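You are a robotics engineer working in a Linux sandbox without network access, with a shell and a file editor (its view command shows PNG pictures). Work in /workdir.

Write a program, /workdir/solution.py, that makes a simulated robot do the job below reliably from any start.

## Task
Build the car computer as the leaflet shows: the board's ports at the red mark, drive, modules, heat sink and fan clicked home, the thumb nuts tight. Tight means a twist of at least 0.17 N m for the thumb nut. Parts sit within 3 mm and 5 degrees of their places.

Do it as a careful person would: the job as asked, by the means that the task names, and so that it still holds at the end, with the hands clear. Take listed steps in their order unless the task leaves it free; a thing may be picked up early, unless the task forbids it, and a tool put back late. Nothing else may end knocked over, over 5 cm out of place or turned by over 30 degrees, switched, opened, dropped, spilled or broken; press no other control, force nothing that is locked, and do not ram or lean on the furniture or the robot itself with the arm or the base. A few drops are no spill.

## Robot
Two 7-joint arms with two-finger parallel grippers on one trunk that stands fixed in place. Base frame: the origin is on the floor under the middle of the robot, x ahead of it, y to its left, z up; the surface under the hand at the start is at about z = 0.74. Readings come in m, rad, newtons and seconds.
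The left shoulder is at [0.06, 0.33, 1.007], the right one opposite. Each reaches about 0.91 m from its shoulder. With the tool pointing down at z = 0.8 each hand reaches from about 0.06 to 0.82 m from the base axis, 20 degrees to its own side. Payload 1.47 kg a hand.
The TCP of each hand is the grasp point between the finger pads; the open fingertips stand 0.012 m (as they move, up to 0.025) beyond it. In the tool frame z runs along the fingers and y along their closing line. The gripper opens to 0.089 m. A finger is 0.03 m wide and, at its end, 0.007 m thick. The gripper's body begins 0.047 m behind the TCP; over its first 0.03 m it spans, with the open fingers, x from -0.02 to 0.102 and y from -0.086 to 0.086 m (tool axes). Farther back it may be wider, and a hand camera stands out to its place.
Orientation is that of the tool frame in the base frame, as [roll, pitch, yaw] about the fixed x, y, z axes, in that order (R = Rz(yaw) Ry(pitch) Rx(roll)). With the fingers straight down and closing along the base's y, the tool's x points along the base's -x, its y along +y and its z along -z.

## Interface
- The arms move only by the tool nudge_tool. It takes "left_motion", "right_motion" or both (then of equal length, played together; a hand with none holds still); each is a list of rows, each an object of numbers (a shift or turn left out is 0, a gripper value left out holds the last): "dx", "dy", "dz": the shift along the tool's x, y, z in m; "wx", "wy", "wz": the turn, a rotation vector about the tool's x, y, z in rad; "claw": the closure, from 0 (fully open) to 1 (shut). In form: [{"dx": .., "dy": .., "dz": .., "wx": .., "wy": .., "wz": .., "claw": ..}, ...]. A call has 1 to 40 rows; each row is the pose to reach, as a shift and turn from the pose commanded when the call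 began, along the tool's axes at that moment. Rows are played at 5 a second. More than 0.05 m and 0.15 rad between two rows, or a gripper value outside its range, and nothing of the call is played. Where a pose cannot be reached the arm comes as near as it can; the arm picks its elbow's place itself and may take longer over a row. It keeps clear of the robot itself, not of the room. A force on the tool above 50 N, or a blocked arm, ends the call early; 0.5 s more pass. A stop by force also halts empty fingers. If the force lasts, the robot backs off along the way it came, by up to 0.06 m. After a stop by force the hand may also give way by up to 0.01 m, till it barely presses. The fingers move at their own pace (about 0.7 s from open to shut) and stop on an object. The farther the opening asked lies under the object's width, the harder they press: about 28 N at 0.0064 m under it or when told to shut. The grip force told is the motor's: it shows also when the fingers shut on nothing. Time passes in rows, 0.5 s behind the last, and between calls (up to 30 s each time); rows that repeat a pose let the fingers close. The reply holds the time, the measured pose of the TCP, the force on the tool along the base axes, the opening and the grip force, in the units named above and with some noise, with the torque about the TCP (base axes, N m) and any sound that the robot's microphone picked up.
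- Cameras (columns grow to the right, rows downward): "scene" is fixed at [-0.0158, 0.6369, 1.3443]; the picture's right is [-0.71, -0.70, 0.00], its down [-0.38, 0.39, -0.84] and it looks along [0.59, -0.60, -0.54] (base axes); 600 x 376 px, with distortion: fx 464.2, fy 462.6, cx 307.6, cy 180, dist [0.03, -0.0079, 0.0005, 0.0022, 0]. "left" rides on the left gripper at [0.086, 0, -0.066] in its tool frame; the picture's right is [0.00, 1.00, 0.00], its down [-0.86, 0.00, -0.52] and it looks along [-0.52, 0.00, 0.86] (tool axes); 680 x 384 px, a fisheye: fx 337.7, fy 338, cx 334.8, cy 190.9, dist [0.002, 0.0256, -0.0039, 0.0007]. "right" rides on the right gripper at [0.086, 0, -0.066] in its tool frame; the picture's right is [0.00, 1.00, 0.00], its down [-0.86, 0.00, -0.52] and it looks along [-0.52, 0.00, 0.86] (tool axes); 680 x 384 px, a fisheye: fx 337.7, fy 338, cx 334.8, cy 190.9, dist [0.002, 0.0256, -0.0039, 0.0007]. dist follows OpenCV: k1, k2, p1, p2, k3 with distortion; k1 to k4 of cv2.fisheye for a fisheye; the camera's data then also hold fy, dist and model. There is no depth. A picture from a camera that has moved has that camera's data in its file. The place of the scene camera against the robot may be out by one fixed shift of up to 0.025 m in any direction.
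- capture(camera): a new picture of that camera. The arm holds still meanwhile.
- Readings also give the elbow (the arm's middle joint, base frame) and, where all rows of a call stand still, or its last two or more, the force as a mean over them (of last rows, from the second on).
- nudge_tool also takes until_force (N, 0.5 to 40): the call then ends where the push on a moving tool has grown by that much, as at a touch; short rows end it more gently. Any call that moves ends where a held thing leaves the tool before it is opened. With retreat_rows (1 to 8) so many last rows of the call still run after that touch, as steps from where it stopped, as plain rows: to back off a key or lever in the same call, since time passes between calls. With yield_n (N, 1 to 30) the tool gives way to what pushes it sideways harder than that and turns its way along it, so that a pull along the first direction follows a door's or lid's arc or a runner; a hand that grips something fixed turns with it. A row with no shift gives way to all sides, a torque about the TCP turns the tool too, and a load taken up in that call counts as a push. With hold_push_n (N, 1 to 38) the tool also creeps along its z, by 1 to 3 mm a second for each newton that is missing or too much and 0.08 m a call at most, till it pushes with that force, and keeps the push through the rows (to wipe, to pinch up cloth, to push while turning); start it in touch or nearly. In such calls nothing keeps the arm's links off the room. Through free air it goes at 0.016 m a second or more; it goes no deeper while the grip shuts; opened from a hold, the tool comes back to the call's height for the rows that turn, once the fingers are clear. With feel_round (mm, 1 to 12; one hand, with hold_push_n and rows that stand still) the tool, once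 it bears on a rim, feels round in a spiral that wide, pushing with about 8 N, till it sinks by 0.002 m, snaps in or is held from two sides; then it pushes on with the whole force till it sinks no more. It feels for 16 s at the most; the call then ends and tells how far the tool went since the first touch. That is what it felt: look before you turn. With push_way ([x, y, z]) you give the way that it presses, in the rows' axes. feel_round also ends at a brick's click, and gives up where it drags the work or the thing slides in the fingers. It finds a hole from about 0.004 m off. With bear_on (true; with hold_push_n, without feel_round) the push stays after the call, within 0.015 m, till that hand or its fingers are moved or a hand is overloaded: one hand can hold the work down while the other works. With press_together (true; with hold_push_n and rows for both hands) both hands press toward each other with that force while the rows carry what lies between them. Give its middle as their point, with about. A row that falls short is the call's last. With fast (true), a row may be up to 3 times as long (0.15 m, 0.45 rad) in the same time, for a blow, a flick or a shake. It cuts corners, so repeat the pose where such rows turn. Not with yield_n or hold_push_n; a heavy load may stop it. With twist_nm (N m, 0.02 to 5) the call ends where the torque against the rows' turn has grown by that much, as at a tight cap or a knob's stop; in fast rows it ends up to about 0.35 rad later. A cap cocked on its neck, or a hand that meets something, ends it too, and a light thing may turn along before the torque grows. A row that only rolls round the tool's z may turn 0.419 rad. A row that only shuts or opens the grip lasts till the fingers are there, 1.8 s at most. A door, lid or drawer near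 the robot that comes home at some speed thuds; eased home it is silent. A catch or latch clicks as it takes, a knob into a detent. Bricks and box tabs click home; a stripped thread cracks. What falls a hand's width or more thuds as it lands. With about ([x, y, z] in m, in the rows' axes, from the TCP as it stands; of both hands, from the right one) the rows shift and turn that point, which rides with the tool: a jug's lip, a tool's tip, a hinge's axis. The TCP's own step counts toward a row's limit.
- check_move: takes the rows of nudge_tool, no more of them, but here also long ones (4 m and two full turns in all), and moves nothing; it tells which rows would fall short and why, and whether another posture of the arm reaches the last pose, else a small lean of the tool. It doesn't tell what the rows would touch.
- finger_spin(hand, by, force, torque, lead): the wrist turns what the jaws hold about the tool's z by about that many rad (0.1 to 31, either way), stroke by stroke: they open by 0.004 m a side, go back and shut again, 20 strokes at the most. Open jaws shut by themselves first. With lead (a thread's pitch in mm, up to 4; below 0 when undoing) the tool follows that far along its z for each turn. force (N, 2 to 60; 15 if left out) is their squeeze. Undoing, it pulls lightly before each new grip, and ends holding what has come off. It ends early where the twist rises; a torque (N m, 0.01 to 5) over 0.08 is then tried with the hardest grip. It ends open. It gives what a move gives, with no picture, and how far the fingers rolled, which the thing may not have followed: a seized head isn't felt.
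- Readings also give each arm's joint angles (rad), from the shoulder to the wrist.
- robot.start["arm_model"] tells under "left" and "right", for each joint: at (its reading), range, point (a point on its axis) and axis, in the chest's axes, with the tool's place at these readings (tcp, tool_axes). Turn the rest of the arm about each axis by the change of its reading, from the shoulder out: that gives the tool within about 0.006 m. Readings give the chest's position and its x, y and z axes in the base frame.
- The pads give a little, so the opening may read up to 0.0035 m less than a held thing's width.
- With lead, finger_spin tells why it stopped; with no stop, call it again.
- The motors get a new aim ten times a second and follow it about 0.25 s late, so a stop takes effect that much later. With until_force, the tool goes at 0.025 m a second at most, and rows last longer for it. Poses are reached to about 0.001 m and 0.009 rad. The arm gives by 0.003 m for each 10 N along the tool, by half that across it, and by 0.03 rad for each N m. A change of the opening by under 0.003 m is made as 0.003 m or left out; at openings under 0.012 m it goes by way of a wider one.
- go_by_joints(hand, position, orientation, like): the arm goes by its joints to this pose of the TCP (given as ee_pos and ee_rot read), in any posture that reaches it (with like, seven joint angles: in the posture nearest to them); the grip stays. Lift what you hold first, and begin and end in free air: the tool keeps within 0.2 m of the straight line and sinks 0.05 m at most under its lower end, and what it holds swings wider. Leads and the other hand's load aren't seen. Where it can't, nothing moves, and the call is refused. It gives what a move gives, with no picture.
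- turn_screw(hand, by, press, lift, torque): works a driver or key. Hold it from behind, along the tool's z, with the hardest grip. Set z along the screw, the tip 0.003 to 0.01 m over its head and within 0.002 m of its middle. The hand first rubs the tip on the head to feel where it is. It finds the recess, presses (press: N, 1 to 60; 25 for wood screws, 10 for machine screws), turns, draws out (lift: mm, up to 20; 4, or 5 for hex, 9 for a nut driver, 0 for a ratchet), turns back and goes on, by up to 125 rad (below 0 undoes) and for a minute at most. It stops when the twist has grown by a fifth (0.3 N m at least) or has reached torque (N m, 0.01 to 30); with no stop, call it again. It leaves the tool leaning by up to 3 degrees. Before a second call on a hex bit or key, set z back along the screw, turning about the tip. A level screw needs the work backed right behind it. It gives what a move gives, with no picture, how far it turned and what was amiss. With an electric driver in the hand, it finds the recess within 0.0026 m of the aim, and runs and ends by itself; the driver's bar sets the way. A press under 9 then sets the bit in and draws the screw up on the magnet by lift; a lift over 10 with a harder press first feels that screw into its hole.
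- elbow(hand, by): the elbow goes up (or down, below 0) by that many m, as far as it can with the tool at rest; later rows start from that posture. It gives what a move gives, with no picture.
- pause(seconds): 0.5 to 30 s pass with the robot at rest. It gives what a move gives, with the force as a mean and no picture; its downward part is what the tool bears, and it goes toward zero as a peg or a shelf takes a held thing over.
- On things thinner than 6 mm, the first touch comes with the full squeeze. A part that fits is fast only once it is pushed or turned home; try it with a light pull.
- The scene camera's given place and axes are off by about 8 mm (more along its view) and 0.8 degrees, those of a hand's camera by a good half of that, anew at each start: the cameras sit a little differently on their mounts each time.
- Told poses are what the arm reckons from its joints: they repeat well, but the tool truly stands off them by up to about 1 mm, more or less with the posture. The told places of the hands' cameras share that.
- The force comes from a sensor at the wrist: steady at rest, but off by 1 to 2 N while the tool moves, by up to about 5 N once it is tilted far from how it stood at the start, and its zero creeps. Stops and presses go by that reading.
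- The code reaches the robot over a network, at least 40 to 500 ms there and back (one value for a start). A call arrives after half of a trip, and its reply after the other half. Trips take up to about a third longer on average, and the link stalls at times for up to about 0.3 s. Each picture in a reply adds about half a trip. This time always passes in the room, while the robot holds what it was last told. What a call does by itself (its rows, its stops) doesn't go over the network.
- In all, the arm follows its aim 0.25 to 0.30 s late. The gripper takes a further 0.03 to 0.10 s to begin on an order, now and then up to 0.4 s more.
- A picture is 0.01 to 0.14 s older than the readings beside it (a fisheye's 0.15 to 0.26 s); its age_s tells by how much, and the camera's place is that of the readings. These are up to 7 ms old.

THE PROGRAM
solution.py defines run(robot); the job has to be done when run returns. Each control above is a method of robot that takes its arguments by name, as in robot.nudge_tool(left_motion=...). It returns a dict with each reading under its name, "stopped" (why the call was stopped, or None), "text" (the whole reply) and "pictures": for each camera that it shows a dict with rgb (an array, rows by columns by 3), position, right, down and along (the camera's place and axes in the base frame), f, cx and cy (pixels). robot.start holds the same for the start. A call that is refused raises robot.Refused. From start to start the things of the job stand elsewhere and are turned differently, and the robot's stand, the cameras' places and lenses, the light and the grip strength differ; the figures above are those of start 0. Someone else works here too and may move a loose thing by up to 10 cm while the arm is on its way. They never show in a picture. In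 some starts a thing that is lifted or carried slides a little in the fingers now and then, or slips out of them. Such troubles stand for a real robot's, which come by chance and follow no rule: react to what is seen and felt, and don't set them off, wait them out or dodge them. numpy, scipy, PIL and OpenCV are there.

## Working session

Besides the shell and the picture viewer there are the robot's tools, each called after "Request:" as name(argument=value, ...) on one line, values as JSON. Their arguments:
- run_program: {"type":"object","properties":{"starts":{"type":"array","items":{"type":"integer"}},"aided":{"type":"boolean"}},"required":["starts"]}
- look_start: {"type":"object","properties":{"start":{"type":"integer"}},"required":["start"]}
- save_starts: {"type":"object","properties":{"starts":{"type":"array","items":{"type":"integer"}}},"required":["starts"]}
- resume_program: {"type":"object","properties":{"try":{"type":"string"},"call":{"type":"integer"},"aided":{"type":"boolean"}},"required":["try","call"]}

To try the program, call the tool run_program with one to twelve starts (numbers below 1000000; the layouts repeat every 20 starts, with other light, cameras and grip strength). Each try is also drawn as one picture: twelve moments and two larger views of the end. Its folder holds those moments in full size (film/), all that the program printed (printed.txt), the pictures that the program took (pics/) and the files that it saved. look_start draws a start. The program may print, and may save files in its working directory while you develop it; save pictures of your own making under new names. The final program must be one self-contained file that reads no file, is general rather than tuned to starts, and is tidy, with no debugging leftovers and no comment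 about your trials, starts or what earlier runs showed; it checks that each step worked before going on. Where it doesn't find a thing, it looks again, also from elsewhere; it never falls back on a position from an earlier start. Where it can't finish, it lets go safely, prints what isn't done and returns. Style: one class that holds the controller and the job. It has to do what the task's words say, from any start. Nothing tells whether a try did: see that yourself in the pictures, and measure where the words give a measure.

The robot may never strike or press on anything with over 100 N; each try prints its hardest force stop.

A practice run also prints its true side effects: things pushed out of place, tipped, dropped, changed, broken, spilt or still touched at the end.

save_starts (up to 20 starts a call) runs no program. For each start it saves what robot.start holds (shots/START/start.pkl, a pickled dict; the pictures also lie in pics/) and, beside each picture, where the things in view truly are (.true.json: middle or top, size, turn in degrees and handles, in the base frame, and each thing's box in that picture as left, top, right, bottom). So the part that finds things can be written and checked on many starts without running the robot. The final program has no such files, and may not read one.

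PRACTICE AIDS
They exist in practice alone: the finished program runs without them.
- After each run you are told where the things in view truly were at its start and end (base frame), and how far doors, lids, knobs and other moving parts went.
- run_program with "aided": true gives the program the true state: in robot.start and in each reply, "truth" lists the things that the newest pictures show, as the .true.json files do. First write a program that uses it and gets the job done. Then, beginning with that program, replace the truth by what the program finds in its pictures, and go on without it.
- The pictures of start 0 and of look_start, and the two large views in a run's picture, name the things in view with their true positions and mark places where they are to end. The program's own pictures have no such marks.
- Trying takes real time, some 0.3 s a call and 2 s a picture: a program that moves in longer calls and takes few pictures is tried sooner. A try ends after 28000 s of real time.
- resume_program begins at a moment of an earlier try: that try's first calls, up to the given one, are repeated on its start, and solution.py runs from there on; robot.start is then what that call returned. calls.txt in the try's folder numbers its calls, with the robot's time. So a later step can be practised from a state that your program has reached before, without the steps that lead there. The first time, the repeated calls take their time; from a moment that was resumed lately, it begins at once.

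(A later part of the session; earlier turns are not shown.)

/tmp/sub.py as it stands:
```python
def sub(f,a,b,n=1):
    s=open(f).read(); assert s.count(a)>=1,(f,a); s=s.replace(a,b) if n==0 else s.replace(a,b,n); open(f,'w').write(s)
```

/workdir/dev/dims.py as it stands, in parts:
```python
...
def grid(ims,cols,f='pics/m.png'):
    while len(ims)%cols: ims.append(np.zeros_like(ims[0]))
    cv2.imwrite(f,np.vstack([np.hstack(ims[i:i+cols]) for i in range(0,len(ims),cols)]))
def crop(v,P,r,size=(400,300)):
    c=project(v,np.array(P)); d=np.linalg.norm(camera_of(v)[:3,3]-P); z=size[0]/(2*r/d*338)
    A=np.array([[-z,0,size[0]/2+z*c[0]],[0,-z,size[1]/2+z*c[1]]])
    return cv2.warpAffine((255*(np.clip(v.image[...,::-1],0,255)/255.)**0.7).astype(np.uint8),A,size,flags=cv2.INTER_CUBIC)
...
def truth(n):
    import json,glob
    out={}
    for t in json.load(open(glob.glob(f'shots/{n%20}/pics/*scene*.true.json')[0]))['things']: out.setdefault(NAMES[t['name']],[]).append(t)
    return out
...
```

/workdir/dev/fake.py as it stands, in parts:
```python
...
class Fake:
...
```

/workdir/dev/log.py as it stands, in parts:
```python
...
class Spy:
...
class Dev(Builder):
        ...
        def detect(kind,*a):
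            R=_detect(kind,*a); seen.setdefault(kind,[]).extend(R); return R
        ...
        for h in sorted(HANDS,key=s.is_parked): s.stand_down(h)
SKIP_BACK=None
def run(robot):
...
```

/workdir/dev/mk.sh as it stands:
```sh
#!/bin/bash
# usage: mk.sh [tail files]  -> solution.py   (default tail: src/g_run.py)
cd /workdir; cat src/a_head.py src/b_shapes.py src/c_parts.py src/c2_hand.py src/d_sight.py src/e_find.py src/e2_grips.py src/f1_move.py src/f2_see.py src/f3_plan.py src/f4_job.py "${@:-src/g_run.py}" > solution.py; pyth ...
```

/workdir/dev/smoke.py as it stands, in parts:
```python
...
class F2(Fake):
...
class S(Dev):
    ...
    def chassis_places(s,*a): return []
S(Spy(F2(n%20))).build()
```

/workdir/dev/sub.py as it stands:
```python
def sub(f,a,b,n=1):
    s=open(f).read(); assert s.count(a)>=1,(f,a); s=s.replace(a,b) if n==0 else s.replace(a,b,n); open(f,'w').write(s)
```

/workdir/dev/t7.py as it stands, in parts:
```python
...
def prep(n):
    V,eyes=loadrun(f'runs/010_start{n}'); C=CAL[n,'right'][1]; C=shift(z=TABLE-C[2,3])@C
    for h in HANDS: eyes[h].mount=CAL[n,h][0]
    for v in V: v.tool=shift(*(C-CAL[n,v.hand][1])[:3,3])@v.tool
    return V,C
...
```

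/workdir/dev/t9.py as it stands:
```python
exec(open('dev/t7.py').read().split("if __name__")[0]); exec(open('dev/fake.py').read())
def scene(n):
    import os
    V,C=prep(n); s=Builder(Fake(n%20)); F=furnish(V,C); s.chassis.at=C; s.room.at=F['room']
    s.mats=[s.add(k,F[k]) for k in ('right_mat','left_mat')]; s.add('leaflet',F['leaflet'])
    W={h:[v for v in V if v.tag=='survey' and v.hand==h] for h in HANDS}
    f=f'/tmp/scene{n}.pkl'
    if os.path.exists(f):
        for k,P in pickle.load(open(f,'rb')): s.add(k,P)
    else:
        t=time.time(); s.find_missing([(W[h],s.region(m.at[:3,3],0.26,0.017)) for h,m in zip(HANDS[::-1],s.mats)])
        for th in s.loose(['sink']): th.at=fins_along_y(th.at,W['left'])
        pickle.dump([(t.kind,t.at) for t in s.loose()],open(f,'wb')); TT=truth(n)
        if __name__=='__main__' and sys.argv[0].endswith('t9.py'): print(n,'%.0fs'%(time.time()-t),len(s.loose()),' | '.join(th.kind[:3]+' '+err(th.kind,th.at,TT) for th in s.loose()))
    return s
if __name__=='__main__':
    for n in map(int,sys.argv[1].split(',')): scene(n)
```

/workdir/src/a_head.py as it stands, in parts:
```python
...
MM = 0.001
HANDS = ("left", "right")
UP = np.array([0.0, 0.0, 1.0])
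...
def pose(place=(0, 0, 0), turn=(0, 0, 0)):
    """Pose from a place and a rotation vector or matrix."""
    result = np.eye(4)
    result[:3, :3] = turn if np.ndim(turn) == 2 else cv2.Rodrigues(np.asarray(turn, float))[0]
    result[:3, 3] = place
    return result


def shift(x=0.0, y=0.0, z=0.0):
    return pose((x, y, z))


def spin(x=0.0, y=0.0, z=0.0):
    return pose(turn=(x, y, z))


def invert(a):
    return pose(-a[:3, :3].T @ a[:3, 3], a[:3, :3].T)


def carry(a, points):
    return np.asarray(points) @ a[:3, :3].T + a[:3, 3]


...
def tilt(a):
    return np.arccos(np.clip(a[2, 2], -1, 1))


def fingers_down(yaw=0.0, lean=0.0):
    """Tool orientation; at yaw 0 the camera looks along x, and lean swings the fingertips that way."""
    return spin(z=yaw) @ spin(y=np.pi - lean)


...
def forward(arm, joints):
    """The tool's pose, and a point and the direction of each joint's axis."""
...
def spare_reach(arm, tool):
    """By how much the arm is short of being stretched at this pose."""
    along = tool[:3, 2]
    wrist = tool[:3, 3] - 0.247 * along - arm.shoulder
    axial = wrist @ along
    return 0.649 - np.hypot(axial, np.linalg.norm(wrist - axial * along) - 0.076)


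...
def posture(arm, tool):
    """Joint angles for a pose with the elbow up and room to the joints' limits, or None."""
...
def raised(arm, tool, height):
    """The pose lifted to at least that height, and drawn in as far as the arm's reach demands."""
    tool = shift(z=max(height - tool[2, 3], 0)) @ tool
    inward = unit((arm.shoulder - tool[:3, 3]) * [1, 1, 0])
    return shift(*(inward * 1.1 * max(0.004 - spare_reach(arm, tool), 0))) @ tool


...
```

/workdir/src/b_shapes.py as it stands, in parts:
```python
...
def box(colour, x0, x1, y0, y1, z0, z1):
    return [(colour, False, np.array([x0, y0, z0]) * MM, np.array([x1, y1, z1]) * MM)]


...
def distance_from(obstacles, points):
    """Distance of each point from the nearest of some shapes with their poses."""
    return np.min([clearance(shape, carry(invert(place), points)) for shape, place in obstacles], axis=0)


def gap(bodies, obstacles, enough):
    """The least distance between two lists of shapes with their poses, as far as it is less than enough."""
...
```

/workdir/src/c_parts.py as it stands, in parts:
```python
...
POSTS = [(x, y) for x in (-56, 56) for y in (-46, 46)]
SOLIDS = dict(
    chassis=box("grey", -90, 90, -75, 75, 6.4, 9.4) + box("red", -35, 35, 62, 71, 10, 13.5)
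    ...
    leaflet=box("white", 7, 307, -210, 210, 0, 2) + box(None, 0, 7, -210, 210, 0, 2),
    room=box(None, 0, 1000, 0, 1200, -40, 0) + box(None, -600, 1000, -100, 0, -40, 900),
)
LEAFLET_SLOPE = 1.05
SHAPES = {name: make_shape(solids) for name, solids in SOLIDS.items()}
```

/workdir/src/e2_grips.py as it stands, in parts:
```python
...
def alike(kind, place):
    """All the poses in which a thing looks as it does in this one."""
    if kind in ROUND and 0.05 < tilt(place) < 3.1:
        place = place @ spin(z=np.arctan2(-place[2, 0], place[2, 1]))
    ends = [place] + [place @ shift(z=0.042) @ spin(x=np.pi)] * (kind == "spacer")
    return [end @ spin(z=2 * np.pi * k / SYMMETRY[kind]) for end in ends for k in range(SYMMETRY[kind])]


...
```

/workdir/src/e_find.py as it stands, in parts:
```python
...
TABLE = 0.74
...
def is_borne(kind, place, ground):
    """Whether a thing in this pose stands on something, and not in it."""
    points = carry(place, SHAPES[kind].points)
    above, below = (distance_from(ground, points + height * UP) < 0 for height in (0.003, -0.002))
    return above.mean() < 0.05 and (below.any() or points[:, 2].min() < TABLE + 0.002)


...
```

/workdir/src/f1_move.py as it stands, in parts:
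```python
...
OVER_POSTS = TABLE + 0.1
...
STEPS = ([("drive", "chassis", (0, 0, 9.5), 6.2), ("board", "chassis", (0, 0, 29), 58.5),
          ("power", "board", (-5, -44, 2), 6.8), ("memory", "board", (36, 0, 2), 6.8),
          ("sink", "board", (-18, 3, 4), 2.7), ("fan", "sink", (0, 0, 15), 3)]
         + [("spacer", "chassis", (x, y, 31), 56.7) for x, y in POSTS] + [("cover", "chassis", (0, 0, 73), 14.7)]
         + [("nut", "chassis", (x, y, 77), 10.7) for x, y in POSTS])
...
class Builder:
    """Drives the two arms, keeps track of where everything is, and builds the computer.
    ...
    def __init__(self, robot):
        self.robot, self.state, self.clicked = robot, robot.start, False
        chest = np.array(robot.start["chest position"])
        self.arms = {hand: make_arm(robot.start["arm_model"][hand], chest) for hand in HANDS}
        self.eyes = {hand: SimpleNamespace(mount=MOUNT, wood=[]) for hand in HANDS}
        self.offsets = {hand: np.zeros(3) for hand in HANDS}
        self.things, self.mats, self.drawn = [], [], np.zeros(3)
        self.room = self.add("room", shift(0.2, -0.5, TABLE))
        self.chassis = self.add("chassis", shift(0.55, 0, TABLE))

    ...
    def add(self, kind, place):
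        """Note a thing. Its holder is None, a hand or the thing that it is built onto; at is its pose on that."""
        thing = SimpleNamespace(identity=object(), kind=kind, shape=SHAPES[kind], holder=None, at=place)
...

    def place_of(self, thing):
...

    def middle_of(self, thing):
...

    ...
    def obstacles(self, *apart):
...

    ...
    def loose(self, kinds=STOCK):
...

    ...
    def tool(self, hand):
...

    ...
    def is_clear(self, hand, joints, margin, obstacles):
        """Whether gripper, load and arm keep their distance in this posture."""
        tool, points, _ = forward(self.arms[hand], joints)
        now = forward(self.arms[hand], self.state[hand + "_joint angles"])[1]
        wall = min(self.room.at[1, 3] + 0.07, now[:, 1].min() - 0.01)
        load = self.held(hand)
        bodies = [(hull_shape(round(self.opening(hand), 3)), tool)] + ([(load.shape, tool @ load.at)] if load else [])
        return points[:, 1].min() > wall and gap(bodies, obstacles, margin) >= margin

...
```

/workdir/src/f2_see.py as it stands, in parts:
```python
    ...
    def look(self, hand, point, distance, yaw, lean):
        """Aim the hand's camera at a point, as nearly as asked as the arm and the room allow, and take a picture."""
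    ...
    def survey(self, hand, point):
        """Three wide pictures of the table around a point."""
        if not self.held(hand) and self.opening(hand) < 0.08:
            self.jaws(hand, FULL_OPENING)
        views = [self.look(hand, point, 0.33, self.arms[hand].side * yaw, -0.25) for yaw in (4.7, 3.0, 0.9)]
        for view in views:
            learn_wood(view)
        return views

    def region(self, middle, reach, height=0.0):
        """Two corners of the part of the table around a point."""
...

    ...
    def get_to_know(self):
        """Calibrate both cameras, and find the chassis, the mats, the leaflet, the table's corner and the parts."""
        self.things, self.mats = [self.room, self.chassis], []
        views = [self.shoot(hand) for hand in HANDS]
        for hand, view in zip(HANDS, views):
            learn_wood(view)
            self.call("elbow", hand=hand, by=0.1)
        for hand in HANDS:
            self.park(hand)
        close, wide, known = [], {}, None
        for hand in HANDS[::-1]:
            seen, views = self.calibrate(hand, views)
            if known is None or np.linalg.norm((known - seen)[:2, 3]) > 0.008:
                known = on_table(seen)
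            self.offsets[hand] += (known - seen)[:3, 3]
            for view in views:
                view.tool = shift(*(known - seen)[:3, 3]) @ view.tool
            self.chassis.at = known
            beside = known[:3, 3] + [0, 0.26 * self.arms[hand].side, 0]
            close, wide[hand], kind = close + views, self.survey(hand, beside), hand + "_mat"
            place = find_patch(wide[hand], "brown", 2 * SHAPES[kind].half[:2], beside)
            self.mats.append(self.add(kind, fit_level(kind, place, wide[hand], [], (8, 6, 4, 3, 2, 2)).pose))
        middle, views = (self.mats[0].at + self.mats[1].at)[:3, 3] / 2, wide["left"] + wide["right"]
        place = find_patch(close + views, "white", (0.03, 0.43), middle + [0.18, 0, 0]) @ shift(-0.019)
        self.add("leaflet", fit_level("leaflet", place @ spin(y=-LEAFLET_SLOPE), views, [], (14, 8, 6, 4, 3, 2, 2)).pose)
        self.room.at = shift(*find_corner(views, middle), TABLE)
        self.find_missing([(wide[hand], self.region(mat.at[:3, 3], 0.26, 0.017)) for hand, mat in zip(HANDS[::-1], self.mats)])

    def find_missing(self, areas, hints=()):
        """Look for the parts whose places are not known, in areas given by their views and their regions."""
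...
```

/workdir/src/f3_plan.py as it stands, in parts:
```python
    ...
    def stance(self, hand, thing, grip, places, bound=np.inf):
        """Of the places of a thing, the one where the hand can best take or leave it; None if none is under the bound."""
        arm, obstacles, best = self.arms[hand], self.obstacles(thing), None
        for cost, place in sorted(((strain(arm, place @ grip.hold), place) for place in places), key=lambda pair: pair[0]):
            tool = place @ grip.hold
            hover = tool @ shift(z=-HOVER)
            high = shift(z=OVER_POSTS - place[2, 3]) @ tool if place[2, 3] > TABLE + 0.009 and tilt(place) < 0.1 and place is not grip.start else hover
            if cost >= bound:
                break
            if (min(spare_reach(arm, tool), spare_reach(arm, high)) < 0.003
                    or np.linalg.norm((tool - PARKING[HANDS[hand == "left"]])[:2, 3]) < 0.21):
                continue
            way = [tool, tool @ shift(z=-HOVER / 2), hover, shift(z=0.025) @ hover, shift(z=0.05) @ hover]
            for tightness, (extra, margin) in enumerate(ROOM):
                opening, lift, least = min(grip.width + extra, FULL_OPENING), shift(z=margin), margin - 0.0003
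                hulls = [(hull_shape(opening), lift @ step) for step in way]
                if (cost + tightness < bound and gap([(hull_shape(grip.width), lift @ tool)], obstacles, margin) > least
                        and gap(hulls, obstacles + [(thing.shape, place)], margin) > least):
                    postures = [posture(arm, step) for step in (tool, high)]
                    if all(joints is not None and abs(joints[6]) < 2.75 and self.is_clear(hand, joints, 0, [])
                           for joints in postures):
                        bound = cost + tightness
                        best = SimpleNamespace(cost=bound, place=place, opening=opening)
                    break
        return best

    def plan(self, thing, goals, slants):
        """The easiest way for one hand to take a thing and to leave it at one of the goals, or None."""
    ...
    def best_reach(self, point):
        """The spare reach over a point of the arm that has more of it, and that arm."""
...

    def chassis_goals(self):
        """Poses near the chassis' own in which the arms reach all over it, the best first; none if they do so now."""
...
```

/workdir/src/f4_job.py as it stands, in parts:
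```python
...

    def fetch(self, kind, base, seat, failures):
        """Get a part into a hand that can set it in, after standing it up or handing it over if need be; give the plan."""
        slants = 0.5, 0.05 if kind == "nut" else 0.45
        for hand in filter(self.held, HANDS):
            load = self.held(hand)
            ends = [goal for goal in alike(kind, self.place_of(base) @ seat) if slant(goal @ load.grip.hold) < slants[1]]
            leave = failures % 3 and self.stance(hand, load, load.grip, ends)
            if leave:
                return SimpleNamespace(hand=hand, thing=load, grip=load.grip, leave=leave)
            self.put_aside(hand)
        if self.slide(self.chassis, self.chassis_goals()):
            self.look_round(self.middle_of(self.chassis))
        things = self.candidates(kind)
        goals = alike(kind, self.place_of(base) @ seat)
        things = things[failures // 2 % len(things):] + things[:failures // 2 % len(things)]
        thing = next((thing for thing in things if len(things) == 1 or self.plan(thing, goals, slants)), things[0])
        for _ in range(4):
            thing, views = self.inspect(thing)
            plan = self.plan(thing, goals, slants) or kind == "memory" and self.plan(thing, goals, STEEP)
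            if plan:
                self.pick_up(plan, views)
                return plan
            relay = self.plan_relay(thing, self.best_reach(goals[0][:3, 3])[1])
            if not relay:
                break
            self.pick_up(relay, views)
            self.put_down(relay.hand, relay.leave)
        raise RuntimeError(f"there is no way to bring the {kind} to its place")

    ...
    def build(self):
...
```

```bash
cd /workdir && python3 - <<'E'
exec(open('dev/sub.py').read())
sub('src/e_find.py','''    above, below = (distance_from(ground, points + height * UP) < 0 for height in (0.003, -0.002))
    return above.mean() < 0.05 and (below.any() or points[:, 2].min() < TABLE + 0.002)
''','''    if np.mean(distance_from(ground, points + 0.003 * UP) < 0) > 0.05:
        return False
    return points[:, 2].min() < TABLE + 0.002 or gap([(SHAPES[kind], shift(z=-0.0015) @ place)], ground, MM) < 0
''')
E
rm -f /tmp/scene*.pkl; export OMP_NUM_THREADS=1; (python3 dev/t9.py 21,23,26,27 > /tmp/a.txt 2>&1 & python3 dev/t9.py 28,34,22 > /tmp/b.txt 2>&1; wait); cat /tmp/a.txt /tmp/b.txt | tr -s ' ' | sed -E 's/\| (spa|nut|dri|fan) \[ ?-?[01] -?[01] -?[01]\] y-?[01]? t(0\/0|90\/90) ?//g'; python3 dev/smoke.py 23 2>&1 | grep -v "^\[ *[0-9]*\]   \|inspect" | cut -c1-160 | head -70
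```

```text
21 25s 15 boa [ 1 0 -1] y-0 t0/0 | sin [ 0 0 -1] y-1 t5/0 | cov [ 1 1 -1] y0 t0/0 | nut [ 1 -1 2] y t46/44 | mem [1 1 0] y0 t0/0 | pow [1 0 1] y0 t0/0
23 27s 15 boa [-1 0 0] y1 t18/17 | sin [-2 0 -1] y0 t4/0 | cov [0 1 0] y1 t7/7 | mem [0 0 0] y-0 t0/0 | pow [-1 0 1] y-0 t90/91
26 26s 15 boa [ 1 -1 0] y-0 t0/0 | sin [0 0 0] y0 t0/0 | cov [ 0 0 -3] y0 t1/0 | nut [1 0 1] y t46/47 | nut [2 1 3] y t46/0 | mem [1 0 0] y-0 t0/0 | pow [1 0 3] y-0 t2/0
27 25s 15 boa [-1 0 1] y0 t10/10 | sin [-1 0 -1] y0 t5/0 | cov [ 0 1 -2] y1 t1/0 | spa [0 0 2] y t85/90 | mem [-1 1 3] y-0 t5/0 | pow [0 0 1] y0 t0/0
28 24s 14 boa [-1 0 -1] y0 t0/0 | sin [ 0 -1 0] y-0 t0/0 | cov [ 0 0 -3] y0 t1/0 | mem [0 0 0] y1 t0/0 | pow [0 0 1] y-0 t0/0
34 25s 15 boa [-1 1 -1] y-0 t0/0 | sin [-1 0 0] y0 t0/0 | cov [0 1 0] y0 t0/0 | spa [ 0 -1 1] y t87/90 | nut [ 1 -1 3] y t45/43 | mem [-1 2 1] y0 t0/0 | pow [0 0 1] y0 t90/91
22 23s 15 boa [0 0 0] y-0 t11/11 | sin [-1 0 -1] y1 t0/0 | cov [1 1 0] y0 t7/7 | nut [ 1 -2 1] y t0/0 | mem [0 1 1] y-1 t5/0 | pow [0 1 1] y-0 t0/0
[   2] ===== drive try 0 call 2
[   2] take chassis left c5.6 w62 d5 slant 0/0 open 67/67 v0
[  12] SLIDE chassis True [-40.  10.   0.]
[  12] look_round [610.2  55.4 787. ] v 1
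[  28] take drive left c0.6 w54 d9 slant 0/0 open 68/68 v6
[  49] ===== board try 0 call 58
[  55] take board left c6.8 w10 d4 slant 7/11 open 24/24 v11
[  74] ===== power try 0 call 89
[  83] take power left c6.6 w44 d6 slant 45/45 open 58/58 v17
[  92] put [469.2 255.4 740. ] t0
[ 109] take power left c0.0 w10 d15 slant 0/0 open 24/24 v21
[ 129] ===== memory try 0 call 153
[ 138] take memory left c0.0 w4 d15 slant 0/0 open 18/18 v26
[ 159] ===== sink try 0 call 188
[ 168] take sink left c0.0 w46 d12 slant 0/0 open 60/60 v31
[ 188] ===== fan try 0 call 222
[ 197] take fan left c0.4 w40 d7 slant 0/0 open 54/54 v36
[ 217] ===== spacer try 0 call 256
[ 227] take spacer right c1.0 w14 d15 slant 0/0 open 28/22 v41
[ 247] ===== spacer try 0 call 292
[ 256] take spacer right c1.4 w14 d15 slant 0/0 open 28/22 v47
[ 276] ===== spacer try 0 call 327
[ 285] take spacer right c2.3 w14 d15 slant 0/0 open 28/22 v53
[ 305] ===== spacer try 0 call 362
[ 314] take spacer left c1.8 w14 d15 slant 0/0 open 28/22 v59
[ 335] ===== cover try 0 call 398
[ 342] take cover right c3.4 w48 d13 slant 11/11 open 62/62 v65
[ 361] ===== nut try 0 call 430
[ 369] take nut right c0.1 w25 d11 slant 0/0 open 39/39 v71
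[ 389] ===== nut try 0 call 465
[ 397] take nut right c0.5 w25 d11 slant 0/1 open 39/39 v77
[ 417] ===== nut try 0 call 500
[ 425] take nut right c0.0 w25 d11 slant 0/0 open 39/39 v83
[ 434] put [ 544.2 -119.6  748. ] t0
[ 451] take nut right c0.0 w25 d11 slant 0/0 open 39/39 v87
[ 460] put [ 544.2 -119.6  748. ] t0
[ 477] take nut right c0.0 w25 d11 slant 0/0 open 39/39 v91
[ 486] put [ 544.2 -119.6  748. ] t0
[ 503] take nut right c0.0 w25 d11 slant 0/0 open 39/39 v95
[ 512] put [ 544.2 -119.6  748. ] t0
[ 520] TROUBLE  there is no way to bring the nut to its place
[ 521] look_round [ 544.2 -119.6  815. ] v 97
[ 528] ===== nut try 1 call 630
[ 536] take nut right c0.0 w25 d11 slant 0/0 open 39/39 v102
[ 545] put [ 544.2 -119.6  748. ] t0
[ 562] take nut right c0.0 w25 d11 slant 0/0 open 39/39 v106
[ 571] put [ 544.2 -119.6  748. ] t0
[ 588] take nut right c0.0 w25 d11 slant 0/0 open 39/39 v110
[ 597] put [ 544.2 -119.6  748. ] t0
[ 614] take nut right c0.0 w25 d11 slant 0/0 open 39/39 v114
[ 623] put [ 544.2 -119.6  748. ] t0
[ 631] TROUBLE  there is no way to bring the nut to its place
[ 632] look_round [ 544.2 -119.6  815. ] v 116
[ 639] ===== nut try 2 call 760
[ 647] take nut right c0.0 w25 d11 slant 0/0 open 39/39 v121
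[ 656] put [444.2 -19.6 740. ] t0
[ 673] take nut right c0.0 w25 d11 slant 0/0 open 39/39 v125
[ 682] put [444.2 -19.6 740. ] t0
[ 699] take nut right c0.0 w25 d11 slant 0/0 open 39/39 v129
[ 708] put [444.2 -19.6 740. ] t0
[ 725] take nut right c0.0 w25 d11 slant 0/0 open 39/39 v133
[ 734] put [444.2 -19.6 740. ] t0
[ 742] TROUBLE  there is no way to bring the nut to its place
[ 743] look_round [444.2 -19.6 807. ] v 135
[ 750] ===== nut try 3 call 890
[ 758] take nut right c0.0 w25 d11 slant 0/0 open 39/39 v140
[ 767] put [ 544.2 -119.6  748. ] t0
[ 784] take nut right c0.0 w25 d11 slant 0/0 open 39/39 v144
[ 793] put [ 544.2 -119.6  748. ] t0
[ 810] take nut right c0.0 w25 d11 slant 0/0 open 39/39 v148
```

```bash
cd /workdir && cat > /tmp/q.py <<'E'
exec(open('dev/t9.py').read().rsplit("if __name__",1)[0])
def spares(s,place):
    posts = carry(place, np.c_[POSTS, np.zeros(4)] * MM)
    middle = shift(*place[:2, 3], OVER_POSTS + 0.035) @ fingers_down()
    return np.array([s.best_reach(post)[0] for post in posts] + [spare_reach(s.arms["left"], middle) - 0.03])*1e3
for n in range(20):
    s=Builder(Fake(n)); t=truth(n)['chassis'][0]; P=P0(*t['centre'][:2],TABLE,t['yaw']); print(n,t['centre'][:2],t['yaw'],spares(s,P).round())
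for n in (23,26,34):
    s=scene(n)
    for k in range(3):
        G=s.chassis_goals()
        print(n,spares(s,s.chassis.at).round(),[((g-s.chassis.at)[:2,3]*1e3).round() for g in G])
        p=next(filter(None,(s.plan(s.chassis,[g],(0.05,0.05)) for g in G)),None)
        if not p: break
        s.chassis.at=p.leave.place
E
python3 /tmp/q.py
```

```text
0 [0.633, 0.064] 172.0 [ 39.  15. 146. 118.  51.]
1 [0.562, 0.027] 175.0 [ 93.  81. 194. 168.  96.]
2 [0.451, 0.075] 99.0 [172. 233. 240. 310. 212.]
3 [0.65, 0.045] 9.0 [ 84. 129. -12.  36.  29.]
4 [0.586, 0.026] -89.0 [171.  91. 145.  67.  75.]
5 [0.532, 0.073] 78.0 [114. 196. 142. 230. 143.]
6 [0.697, 0.066] 112.0 [-46.  18.  27.  95.  -5.]
7 [0.498, 0.073] -8.0 [231. 268. 134. 165. 172.]
8 [0.642, 0.078] -96.0 [137.  49. 102.  18.  49.]
9 [0.634, -0.033] -84.0 [104.  30. 128.  42.   5.]
10 [0.482, 0.092] -169.0 [207. 155. 294. 232. 195.]
11 [0.535, 0.065] 110.0 [ 96. 155. 174. 237. 137.]
12 [0.43, 0.026] -9.0 [264. 298. 194. 202. 200.]
13 [0.505, 0.039] -168.0 [168. 109. 248. 203. 149.]
14 [0.652, 0.019] -95.0 [107.  21.  95.  19.  15.]
15 [0.475, -0.039] -161.0 [164. 160. 239. 266. 126.]
16 [0.679, 0.066] -170.0 [ 16. -30. 112.  59.  11.]
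17 [0.589, 0.075] 177.0 [ 89.  57. 192. 154.  95.]
18 [0.6, 0.082] -83.0 [184. 104. 123.  51.  88.]
19 [0.492, 0.052] -92.0 [261. 181. 205. 136. 166.]
23 [ 83. 129. -12.  35.  29.] [array([-40.,  10.]), array([-30.,  30.]), array([-40.,  20.]), array([-30.,  20.]), array([-40., -20.]), array([-40.,   0.])]
23 [113. 168.  27.  76.  68.] []
26 [-46.  17.  28.  95.  -5.] [array([-70.,  20.]), array([-70.,  30.]), array([-80.,   0.]), array([-80.,  10.]), array([-80.,  20.]), array([-80.,  30.])]
26 [ 25.  84.  99. 166.  66.] []
34 [107.  21.  95.  18.  15.] []
```

```bash
cd /workdir && cat > /tmp/q.py <<'E'
exec(open('dev/t9.py').read().rsplit("if __name__",1)[0])
s=scene(23); s.chassis.at=shift(-.04,.01)@s.chassis.at
for kind,onto,seat,rim in STEPS[:13]:
    base=next(t for t in s.things if t.kind==onto); th=s.loose([kind])[0]; th.holder,th.at=base,shift(*np.array(seat)*MM)
th=s.loose(['nut'])[0]; th.at=shift(.5442,-.1196,.748)
seat=STEPS[13][2]; goals=alike('nut',s.chassis.at@shift(*np.array(seat)*MM)); print(goals[0][:3,3],s.best_reach(goals[0][:3,3]))
print(s.plan(th,goals,(0.5,0.05)) is not None)
for tl in (0.3,0.6,1,2,3):
    s.chassis.at=s.chassis.at; g=[x@spin(x=np.radians(tl)) for x in goals]; print(tl,s.plan(th,g,(0.5,0.05)) is not None)
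E
python3 /tmp/q.py;  python3 dev/smoke.py 23 2>&1 | grep -A14 "SLIDE" | cut -c1-160 | head -30
```

```text
[0.67 0.02 0.82] (np.float64(0.027138032049964123), 'left')
True
0.3 True
0.6 True
1 True
2 True
3 False
[  12] SLIDE chassis True [-40.  10.   0.]
[  12] look_round [610.2  55.4 787. ] v 1
[  20]   chassis [610.2  55.4 740. ] 8.8 
[  20] inspect drive v 4
[  28]   find drive 0.80(0.80)[554 456 754] t0 | rest []
[  28] take drive left c0.6 w54 d9 slant 0/0 open 68/68 v6
[  36]   last 0.80/100 [0. 0. 0. 0. 0. 0.]  w 54.0
[  41]   load 0.80/0.80/100  [ 0.  0. -0.  0.  0.  0.] 
[  41]   base v7 0.80/100 [0. 0. 0. 0.] 
[  43]   load 0.80/0.80/100  [ 0. -0. -0.  0. -0.  0.] 
[  43]   base v8 0.80/100 [0. 0. 0. 0.] 
[  45]     down [-0. -0. -4.] F [0. 0. 0.] M [0 0 0]
[  46]     ! 55 nudge_tool heard: snap
[  46]     push 30.0 r0.0 [-0. -0. -4.] F [0. 0. 0.] M [0 0 0]
[  47]     push 1.0 r0.0 [-0. -0. -4.] F [0. 0. 0.] M [0 0 0]
--
[1515] SLIDE cover False [-40.  10.   0.]
[1515] TROUBLE put_back there is no way to slide the chassis back
[1515] take cover left c0.7 w12 d15 slant 0/0 open 26/26 v265
[1521]   last 0.80/100 [ 0.  0.  0. -0.  0.  0.]  w 12.0
[1524] SLIDE cover True [0. 0. 0.]
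The computer is built.
```

```bash
cd /workdir && python3 - <<'E'
exec(open('dev/sub.py').read())
sub('src/a_head.py','''    return pose(-a[:3, :3].T @ a[:3, 3], a[:3, :3].T)
''','''    return np.linalg.inv(a)
''')
E
export OMP_NUM_THREADS=1; for p in "23 26" "21 34" "30 28" "20 24"; do set -- $p; (python3 dev/smoke.py $1 > /tmp/a.txt 2>&1 & python3 dev/smoke.py $2 > /tmp/b.txt 2>&1; wait); for f in a b; do grep -v "^\[ *[0-9]*\]   \|inspect\|=====\|take [a-z]* [a-z]* c[01]" /tmp/$f.txt | cut -c1-120 | head -20; echo; done; done
```

```text
[   2] take chassis left c5.6 w62 d5 slant 0/0 open 67/67 v0
[  12] SLIDE chassis True [-40.  10.   0.]
[  12] look_round [610.2  55.4 787. ] v 1
[  55] take board left c6.8 w10 d4 slant 7/11 open 24/24 v11
[  83] take power left c6.6 w44 d6 slant 45/45 open 58/58 v17
[  92] put [469.2 255.4 740. ] t0
[ 285] take spacer right c2.3 w14 d15 slant 0/0 open 28/22 v53
[ 342] take cover right c3.4 w48 d13 slant 11/11 open 62/62 v65
[ 462] put [ 544.2 -119.6  748. ] t0
[ 500] take cover left c2.0 w48 d15 slant 0/0 open 62/56 v97
[ 509] SLIDE cover True [0. 0. 0.]
The computer is built.

[   2] take chassis left c5.6 w62 d5 slant 0/0 open 67/67 v0
[  12] SLIDE chassis True [-70.  20.   0.]
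[  12] look_round [627.   85.9 787. ] v 1
[  55] take board left c2.4 w10 d6 slant 0/0 open 24/24 v11
[ 285] TROUBLE  the spacer does not go in
[ 286] look_round [ 692.1   53.3 -172.2] v 50
[ 368] TROUBLE  the spacer does not go in
[ 369] look_round [ 692.1   53.3 -172.2] v 65
[ 451] TROUBLE  the spacer does not go in
[ 452] look_round [ 692.1   53.3 -172.2] v 80
[ 459] put [608.7 -86.3 790. ] t180
[ 477] take spacer right c3.0 w14 d12 slant 11/11 open 28/22 v86
[ 535] take spacer right c5.4 w14 d12 slant 22/22 open 28/22 v98
[ 619] TROUBLE  the spacer does not go in
[ 620] look_round [ 647.4  157.5 -168.6] v 111
[ 703] TROUBLE  the spacer does not go in
[ 704] look_round [ 647.4  157.5 -168.6] v 126
[ 786] TROUBLE  the spacer does not go in
[ 787] look_round [ 647.4  157.5 -168.6] v 141
[ 794] put [ 636.8 -168.1  790. ] t180

[ 269] take spacer right c5.5 w14 d3 slant 34/56 open 28/28 v51
[ 278] put [ 471.  -173.4  748. ] t0
[ 441] put [ 396.  -198.4  740. ] t0
The computer is built.

[  37] take board left c2.0 w18 d10 slant 0/0 open 32/32 v7
[  65] take power left c7.2 w44 d5 slant 34/56 open 58/58 v13
[  74] put [596.2 318.9 748. ] t0
[ 239] take spacer right c5.0 w14 d12 slant 11/11 open 28/22 v43
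[ 323] TROUBLE  the spacer does not go in
[ 324] look_round [ 704.6   73.8 -170. ] v 56
[ 407] TROUBLE  the spacer does not go in
[ 408] look_round [ 704.6   73.8 -170. ] v 71
[ 490] TROUBLE  the spacer does not go in
[ 491] look_round [ 704.6   73.8 -170. ] v 86
[ 498] put [ 569.8 -231.9  790. ] t180
[ 515] take spacer right c5.0 w14 d12 slant 11/11 open 28/22 v92
[ 599] TROUBLE  the spacer does not go in
[ 600] look_round [ 704.6   73.8 -170. ] v 105
[ 682] TROUBLE  the spacer does not go in
[ 682] SKIP spacer
[ 682] put [ 569.8 -231.9  790. ] t180
[ 729] take spacer right c5.8 w14 d5 slant 45/45 open 28/28 v129
[ 738] put [ 546.2 -156.1  748. ] t0
[ 839] TROUBLE  the spacer does not go in

[ 272] take spacer right c4.5 w14 d5 slant 56/34 open 28/28 v51
[ 281] put [ 444.1 -107.7  748. ] t0
[ 416] put [ 519.1 -107.7  748. ] t0
[ 472] put [ 519.1 -107.7  748. ] t0
The computer is built.

[ 269] TROUBLE  the spacer does not go in
[ 270] look_round [ 603.6  139.9 -172.3] v 46
[ 352] TROUBLE  the spacer does not go in
[ 353] look_round [ 603.6  139.9 -172.3] v 61
[ 435] TROUBLE  the spacer does not go in
[ 436] look_round [ 603.6  139.9 -172.3] v 76
[ 443] put [570.7 -75.2 790.6] t180
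[ 543] look_round [ 570.  -175.2  749. ] v 98
[ 551] look_round [565.2 334.3 749. ] v 101
[ 559] look_round [642.   77.6 787. ] v 104
[ 565] TROUBLE  no spacer is to be seen
[ 566] look_round [624.4  55.5 970.2] v 107
[ 572] look_round [ 570.  -175.2  749. ] v 110
[ 579] look_round [565.2 334.3 749. ] v 113
[ 586] look_round [642.   77.6 787. ] v 116
[ 592] TROUBLE  no spacer is to be seen
[ 593] look_round [624.4  55.5 970.2] v 119
[ 599] look_round [ 570.  -175.2  749. ] v 122
[ 606] look_round [565.2 334.3 749. ] v 125
[ 613] look_round [642.   77.6 787. ] v 128

[ 267] TROUBLE  the spacer does not go in
[ 268] look_round [ 694.9  102.4 -172.3] v 46
[ 350] TROUBLE  the spacer does not go in
[ 351] look_round [ 694.9  102.4 -172.3] v 61
[ 433] TROUBLE  the spacer does not go in
[ 434] look_round [ 694.9  102.4 -172.3] v 76
[ 441] put [529.5 -97.6 790.6] t180
[ 490] take spacer right c2.5 w14 d15 slant 0/0 open 28/22 v88
[ 574] TROUBLE  the spacer does not go in
[ 575] look_round [ 682.4   11.  -172.1] v 101
[ 658] TROUBLE  the spacer does not go in
[ 659] look_round [ 682.4   11.  -172.1] v 116
[ 741] TROUBLE  the spacer does not go in
[ 742] look_round [ 682.4   11.  -172.1] v 131
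[ 749] put [ 529.7 -201.5  790. ] t180
[ 766] take spacer right c2.5 w14 d15 slant 0/0 open 28/22 v137
[ 850] TROUBLE  the spacer does not go in
[ 851] look_round [ 682.4   11.  -172.1] v 150
[ 933] TROUBLE  the spacer does not go in
[ 933] SKIP spacer

[  65] take power left c2.1 w10 d15 slant 0/0 open 15/24 v13
[ 212] take spacer right c2.5 w14 d15 slant 0/0 open 28/22 v39
[ 270] take spacer right c5.8 w14 d5 slant 45/45 open 28/28 v51
[ 279] put [ 618.5 -224.   748. ] t0
[ 444] put [ 618.5 -299.   748. ] t0
The computer is built.
```

```bash
cd /workdir && python3 - <<'E'
exec(open('dev/sub.py').read())
f='src/f4_job.py'
sub(f,'''    def fetch(self,''','''    def goals(self, kind, base, seat):
        return [goal for goal in alike(kind, self.place_of(base) @ seat) if tilt(goal) < 1]

    def fetch(self,''')
sub(f,'ends = [goal for goal in alike(kind, self.place_of(base) @ seat) if','ends = [goal for goal in self.goals(kind, base, seat) if')
sub(f,'''        goals = alike(kind, self.place_of(base) @ seat)
''','''        goals = self.goals(kind, base, seat)
''')
E
cat > dev/sm.sh <<'E'
export OMP_NUM_THREADS=1; while [ $# -gt 0 ]; do (python3 dev/smoke.py $1 > /tmp/a.txt 2>&1 & python3 dev/smoke.py $2 > /tmp/b.txt 2>&1; wait); for f in a b; do echo "-- $1"; grep -v "^\[ *[0-9]*\]   \|inspect\|=====\|take [a-z]* [a-z]* c[01]" /tmp/$f.txt | cut -c1-120 | head -14; shift; done; done
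E
bash dev/sm.sh 26 34 28 20 22 27 32 23
```

```text
-- 26
[   2] take chassis left c5.6 w62 d5 slant 0/0 open 67/67 v0
[  12] SLIDE chassis True [-70.  20.   0.]
[  12] look_round [627.   85.9 787. ] v 1
[  55] take board left c2.4 w10 d6 slant 0/0 open 24/24 v11
[ 260] take spacer right c5.4 w14 d14 slant 22/22 open 28/22 v49
[ 409] put [ 495.  -139.1  740. ] t0
[ 456] TROUBLE  there is no free way for the arm
[ 457] look_round [ 570.2 -284.3  828.2] v 89
[ 471] TROUBLE  there is no free way for the arm
[ 472] look_round [ 570.2 -284.3  828.2] v 94
[ 486] TROUBLE  there is no free way for the arm
[ 487] look_round [ 570.2 -284.3  828.2] v 99
[ 501] TROUBLE  there is no free way for the arm
[ 502] look_round [ 570.2 -284.3  828.2] v 104
-- 34
[  37] take board left c2.0 w18 d10 slant 0/0 open 32/32 v7
[  65] take power left c7.2 w44 d5 slant 34/56 open 58/58 v13
[  74] put [596.2 318.9 748. ] t0
[ 239] take spacer right c5.0 w14 d14 slant 22/22 open 28/22 v43
[ 268] take spacer right c5.8 w14 d5 slant 45/45 open 28/28 v49
[ 277] put [ 546.2 -156.1  748. ] t0
[ 323] take spacer right c5.8 w14 d5 slant 30/56 open 19/28 v59
[ 332] put [ 446.2 -181.1  740. ] t0
[ 439] put [ 521.2 -156.1  748. ] t0
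The computer is built.
-- 28
[ 266] look_round [ 570.  -175.2  749. ] v 49
[ 274] look_round [565.2 334.3 749. ] v 52
[ 282] look_round [642.   77.6 787. ] v 55
[ 288] TROUBLE  no spacer is to be seen
[ 289] look_round [624.4  55.5 970.2] v 58
[ 295] look_round [ 570.  -175.2  749. ] v 61
[ 302] look_round [565.2 334.3 749. ] v 64
[ 309] look_round [642.   77.6 787. ] v 67
[ 315] TROUBLE  no spacer is to be seen
[ 316] look_round [624.4  55.5 970.2] v 70
[ 322] look_round [ 570.  -175.2  749. ] v 73
[ 329] look_round [565.2 334.3 749. ] v 76
[ 336] look_round [642.   77.6 787. ] v 79
[ 342] TROUBLE  no spacer is to be seen
-- 20
[ 213] take spacer left c2.3 w14 d15 slant 0/0 open 28/22 v39
The computer is built.
-- 22
The computer is built.
-- 27
[ 212] take spacer right c5.8 w14 d5 slant 45/45 open 28/28 v39
[ 221] put [ 468.5 -126.8  748. ] t0
[ 267] take spacer right c4.5 w14 d5 slant 56/34 open 28/28 v49
[ 276] put [ 493.5 -126.8  748. ] t0
[ 322] take spacer right c6.9 w14 d6 slant 40/45 open 19/28 v59
[ 331] put [ 443.5 -126.8  748. ] t0
The computer is built.
-- 32
The computer is built.
-- 23
[   2] take chassis left c5.6 w62 d5 slant 0/0 open 67/67 v0
[  12] SLIDE chassis True [-40.  10.   0.]
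[  12] look_round [610.2  55.4 787. ] v 1
[  55] take board left c6.8 w10 d4 slant 7/11 open 24/24 v11
[  83] take power left c6.6 w44 d6 slant 45/45 open 58/58 v17
[  92] put [469.2 255.4 740. ] t0
[ 285] take spacer right c2.3 w14 d15 slant 0/0 open 28/22 v53
[ 342] take cover right c3.4 w48 d13 slant 11/11 open 62/62 v65
[ 462] put [ 544.2 -119.6  748. ] t0
[ 500] take cover left c2.0 w48 d15 slant 0/0 open 62/56 v97
[ 509] SLIDE cover True [0. 0. 0.]
The computer is built.
```

```bash
cd /workdir && python3 dev/smoke.py 26 2>&1 | grep -B14 -m1 "TROUBLE" | cut -c1-150; cat > /tmp/q.py <<'E'
exec(open('dev/t9.py').read().rsplit("if __name__",1)[0])
s=scene(28); print([ (s.middle_of(t)*1e3).round() for t in s.loose(['spacer'])]); print([(t['centre'],t['tilt']) for t in truth(28)['spacer']]); print(s.mats[0].at[:3,3],s.room.at[:3,3])
E
python3 /tmp/q.py
```

```text
[ 426]   find nut 0.80(0.80)[ 495 -139  748] t0 | rest []
[ 426] take nut left c0.6 w25 d11 slant 0/0 open 39/39 v83
[ 435]   last 0.80/100 [0. 0. 0. 0. 0. 0.]  w 25.0
[ 440]   load 0.80/0.80/100  [ 0. -0.  0.  0.  0. -0.] 
[ 440]   base v84 0.80/100 [ 0.  0.  0. -0.] 
[ 442]   load 0.80/0.80/100  [-0.  0.  0.  0.  0. -0.] 
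[ 442]   base v85 0.80/100 [ 0. -0.  0.  0.] 
[ 444]     down [ 0. -0. -2.] F [0. 0. 0.] M [0 0 0]
[ 445]     push 3.0 r0.0 [ 0. -0. -2.] F [0. 0. 0.] M [0 0 0]
[ 447]   confirm v86 0.80/100 [ 0.  0.  0.  0. -0.  0.]  seat 
[ 447] ===== nut try 0 call 537
[ 447] inspect nut v 87
[ 456]   find nut 0.80(0.80)[ 574 -293  750] t46 | rest []
[ 456] take nut right c1.1 w25 d7 slant 23/22 open 39/39 v89
[ 456] TROUBLE  there is no free way for the arm
[array([ 615., -308.,  761.]), array([529., -97., 770.]), array([571., -75., 770.])]
[([0.53, -0.097, 0.769], 0), ([0.571, -0.075, 0.769], 0), ([0.491, -0.029, 0.761], 0), ([0.615, -0.308, 0.761], 0)]
[ 0.57 -0.18  0.74] [ 0.35 -0.5   0.74]
```

```bash
cd /workdir && cat > /tmp/q.py <<'E'
src=open('dev/smoke.py').read().replace("S(Spy(F2(n%20))).build()","")
exec(src)
class S2(S):
    def say(s,*a): pass
    def travel(s,hand,goal):
        try: super().travel(hand,goal)
        except RuntimeError:
            arm,start=s.arms[hand],s.tool(hand); np.set_printoptions(precision=3)
            print(hand,start[:3,3],goal[:3,3],s.room.at[:3,3],np.array(s.state[hand+'_joint angles']))
            for height in TABLE + np.array([0.13, 0.16, 0.20, 0.25, 0.32]):
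                up, over = raised(arm, start, height), raised(arm, goal, height); a,b=posture(arm,up),posture(arm,over); print(a,b)
                if a is not None and b is not None: print([(round(forward(arm,j)[1][:,1].min(),3),bool(s.is_clear(hand,j,0.014,s.obstacles()))) for j in np.linspace(a,b,6)])
            raise SystemExit
S2(Spy(F2(n%20))).build()
E
python3 /tmp/q.py 26 | sed 's/np.float64//g'; cat > /tmp/q2.py <<'E'
exec(open('dev/t9.py').read().rsplit("if __name__",1)[0])
s=scene(28); V,C=prep(28); W=[v for v in V if v.tag=='survey' and v.hand=='right']
R=detect('spacer',W,s.region(s.mats[0].at[:3,3],0.26,0.017),s.obstacles(s.room,*s.mats),[(m.shape,m.at) for m in s.mats]); print([(round(r.score,2),round(r.match,2),(r.pose[:3,3]*1e3).round()) for r in R])
grid([crop(v,[0.491,-0.029,0.761],0.06) for v in W],3)
E
python3 /tmp/q2.py | sed 's/np.float64//g'
```

```text
right [ 0.57  -0.284  0.828] [ 0.573 -0.326  0.831] [ 0.445 -0.498  0.74 ] [ 0.148  0.31  -0.03   2.081 -0.131  0.728 -1.743]
[ 0.142  0.237 -0.02   2.046 -0.124  0.835 -1.756] [-0.215  0.3    0.077  1.976  0.466  0.975  1.156]
[((-0.33), True), ((-0.33), True), ((-0.33), True), ((-0.347), True), ((-0.371), True), ((-0.395), False)]
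[ 0.139  0.193 -0.015  2.012 -0.118  0.914 -1.765] [-0.206  0.256  0.062  1.946  0.452  1.046  1.185]
[((-0.33), True), ((-0.33), True), ((-0.33), True), ((-0.348), True), ((-0.372), True), ((-0.397), False)]
[ 0.137  0.146 -0.01   1.952 -0.111  1.021 -1.777] [-0.198  0.208  0.046  1.893  0.435  1.141  1.225]
[((-0.33), True), ((-0.33), True), ((-0.33), True), ((-0.349), True), ((-0.374), True), ((-0.4), False)]
[ 0.136  0.106 -0.007  1.855 -0.105  1.156 -1.79 ] [-0.195  0.166  0.034  1.805  0.418  1.263  1.273]
[((-0.33), True), ((-0.33), True), ((-0.33), True), ((-0.35), True), ((-0.376), True), ((-0.403), False)]
[ 0.137  0.089 -0.005  1.677 -0.099  1.351 -1.808] [-0.2    0.144  0.028  1.638  0.401  1.44   1.34 ]
[((-0.33), True), ((-0.33), True), ((-0.33), True), ((-0.353), True), ((-0.38), True), ((-0.407), False)]
[((0.04), (0.13), array([ 352., -349.,  753.])), ((0.04), (0.12), array([ 353., -340.,  755.])), ((0.03), (0.12), array([ 339., -338.,  740.]))]
```

View /workdir/pics/m.png

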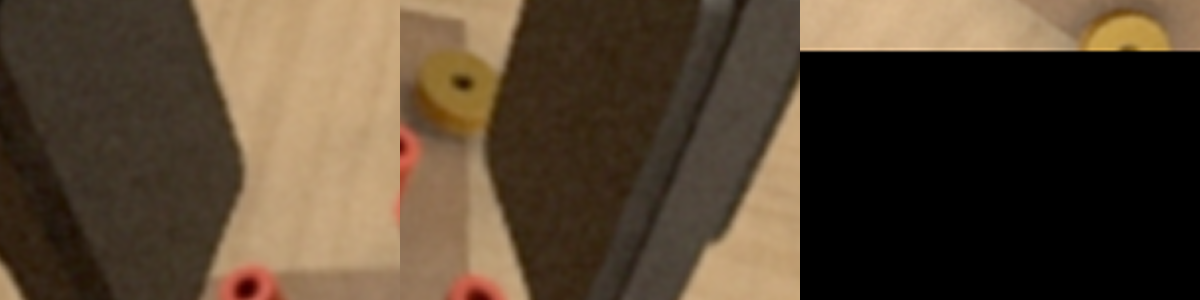

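```bash
cd /workdir && python3 - <<'E'
exec(open('dev/sub.py').read())
sub('src/c_parts.py','''    room=box(None, 0, 1000, 0, 1200, -40, 0) + box(None, -600, 1000, -100, 0, -40, 900),
''','''    wall=WALL, room=WALL + box(None, 0, 1000, 0, 1200, -40, 0),
''')
sub('src/c_parts.py','''SOLIDS = dict(''','''WALL = box(None, -600, 1000, -100, 0, -40, 900)
SOLIDS = dict(''')
sub('src/f3_plan.py','''                    if all(joints is not None and abs(joints[6]) < 2.75 and self.is_clear(hand, joints, 0, [])
                           for joints in postures):''','''                    if all(joints is not None and abs(joints[6]) < 2.75
                           and self.is_clear(hand, joints, 0.018, [(SHAPES["wall"], self.room.at)]) for joints in postures):''')
f='src/f2_see.py'
sub(f,'''        views = [self.look(hand, point, 0.33, self.arms[hand].side * yaw, -0.25) for yaw in (4.7, 3.0, 0.9)]
''','''        yaws = np.array([4.7, 3.0, 0.9]) + next(self.variety)
        views = [self.look(hand, point, 0.33, self.arms[hand].side * yaw, -0.25) for yaw in yaws]
''')
sub(f,'''"""Three wide pictures of the table around a point."""''','''"""Three wide pictures of the table around a point; from time to time the fingers hide other spots."""''')
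sub(f,'''for hand, mat in zip(HANDS[::-1], self.mats)])
''','''for hand, mat in zip(HANDS[::-1], self.mats)])
        self.find_missing([(close + views, self.region(middle, 0.25, 0.017))])
''')
sub('src/f1_move.py','''        self.room = self.add(''','''        self.variety = itertools.cycle((0, 0, 0.7, -0.5, 0.35))
        self.room = self.add(''')
E
bash dev/sm.sh 26 24 21 30; cat > /tmp/q2.py <<'E'
exec(open('dev/t9.py').read().rsplit("if __name__",1)[0])
s=scene(28); V,C=prep(28); t=time.time()
s.find_missing([(V,s.region((s.mats[0].at+s.mats[1].at)[:3,3]/2,0.25,0.017))]); print(len(V),time.time()-t,[ (s.middle_of(t)*1e3).round() for t in s.loose(['spacer'])])
E
python3 /tmp/q2.py
```

```text
-- 26
[   2] take chassis left c5.6 w62 d5 slant 0/0 open 67/67 v0
[  12] SLIDE chassis True [-70.  20.   0.]
[  12] look_round [627.   85.9 787. ] v 1
[  55] take board left c2.4 w10 d6 slant 0/0 open 24/24 v11
[ 260] take spacer right c5.4 w14 d14 slant 22/22 open 28/22 v49
[ 409] put [ 495.  -139.1  740. ] t0
[ 465] put [ 495.  -164.1  740. ] t0
[ 502] take cover left c2.5 w12 d15 slant 0/0 open 26/17 v97
[ 512] SLIDE cover True [-28.   8.   0.]
The computer is built.
-- 24
[  65] take power left c2.1 w10 d15 slant 0/0 open 15/24 v13
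[ 212] take spacer right c2.5 w14 d15 slant 0/0 open 28/22 v39
[ 270] take spacer right c5.8 w14 d5 slant 45/45 open 28/28 v51
[ 279] put [ 618.5 -224.   748. ] t0
[ 444] put [ 618.5 -299.   748. ] t0
The computer is built.
-- 21
[ 269] take spacer right c5.5 w14 d3 slant 34/56 open 28/28 v51
[ 278] put [ 471.  -173.4  748. ] t0
[ 441] put [ 396.  -198.4  740. ] t0
The computer is built.
-- 30
[ 272] take spacer right c4.5 w14 d5 slant 56/34 open 28/28 v51
[ 281] put [ 444.1 -107.7  748. ] t0
[ 416] put [ 519.1 -107.7  748. ] t0
[ 472] put [ 519.1 -107.7  748. ] t0
The computer is built.
14 4.7166430950164795 [array([ 615., -308.,  761.]), array([529., -97., 770.]), array([571., -75., 770.]), array([491., -30., 761.])]
```

```bash
cd /workdir && sed -i 's/^SKIP_BACK=None/SKIP_BACK=0.697/' dev/log.py && dev/mk.sh dev/log.py && stat -c '%y %n' runs/010_start*/calls.txt runs/010_start2[01]/solution.py runs/011_start*/calls.txt runs/011_start*/solution.py | cut -c12-19,36-; tail -1 runs/010_start20/calls.txt
```

```text
00:00:00 runs/010_start20/calls.txt
00:00:00 runs/010_start21/calls.txt
00:00:00 runs/010_start22/calls.txt
00:00:00 runs/010_start23/calls.txt
00:00:00 runs/010_start24/calls.txt
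00:00:00 runs/010_start26/calls.txt
00:00:00 runs/010_start27/calls.txt
00:00:00 runs/010_start28/calls.txt
00:00:00 runs/010_start29/calls.txt
00:00:00 runs/010_start30/calls.txt
00:00:00 runs/010_start32/calls.txt
00:00:00 runs/010_start34/calls.txt
16:27:07 runs/010_start20/solution.py
16:25:41 runs/010_start21/solution.py
00:00:00 runs/011_start25/calls.txt
00:00:00 runs/011_start27/calls.txt
00:00:00 runs/011_start29/calls.txt
17:17:07 runs/011_start25/solution.py
17:17:07 runs/011_start27/solution.py
17:17:06 runs/011_start29/solution.py
44 56.7 s capture
```

```bash
cd /workdir && for d in runs/010_start* runs/011_start* runs/006_*; do echo $d $(stat -c '%y' $d/solution.py | cut -c12-19) $(stat -c '%y' $d/log.pkl | cut -c12-19) $(stat -c '%y' $d | cut -c12-19); done
```

```text
runs/010_start20 16:27:07 16:28:35 16:28:44
runs/010_start21 16:25:41 16:27:30 16:27:40
runs/010_start22 16:26:23 16:27:54 16:28:02
runs/010_start23 16:25:41 16:27:30 16:27:40
runs/010_start24 16:26:23 16:28:04 16:28:13
runs/010_start26 16:26:23 16:27:59 16:28:08
runs/010_start27 16:27:09 16:28:46 16:28:56
runs/010_start28 16:25:42 16:27:31 16:27:40
runs/010_start29 16:27:07 16:27:11 16:27:19
runs/010_start30 16:26:21 16:27:53 16:28:02
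runs/010_start32 16:27:08 16:28:46 16:28:55
runs/010_start34 16:25:41 16:27:39 16:27:48
runs/011_start25 17:17:07 17:38:07 17:38:46
runs/011_start27 17:17:07 17:43:47 17:44:13
runs/011_start29 17:17:06 17:17:14 17:17:23
runs/006_start1 15:12:31 15:14:48 15:14:57
runs/006_start10 15:12:31 15:14:53 15:15:02
runs/006_start13 15:12:31 15:14:53 15:15:01
runs/006_start3 15:12:32 15:14:46 15:14:55
```

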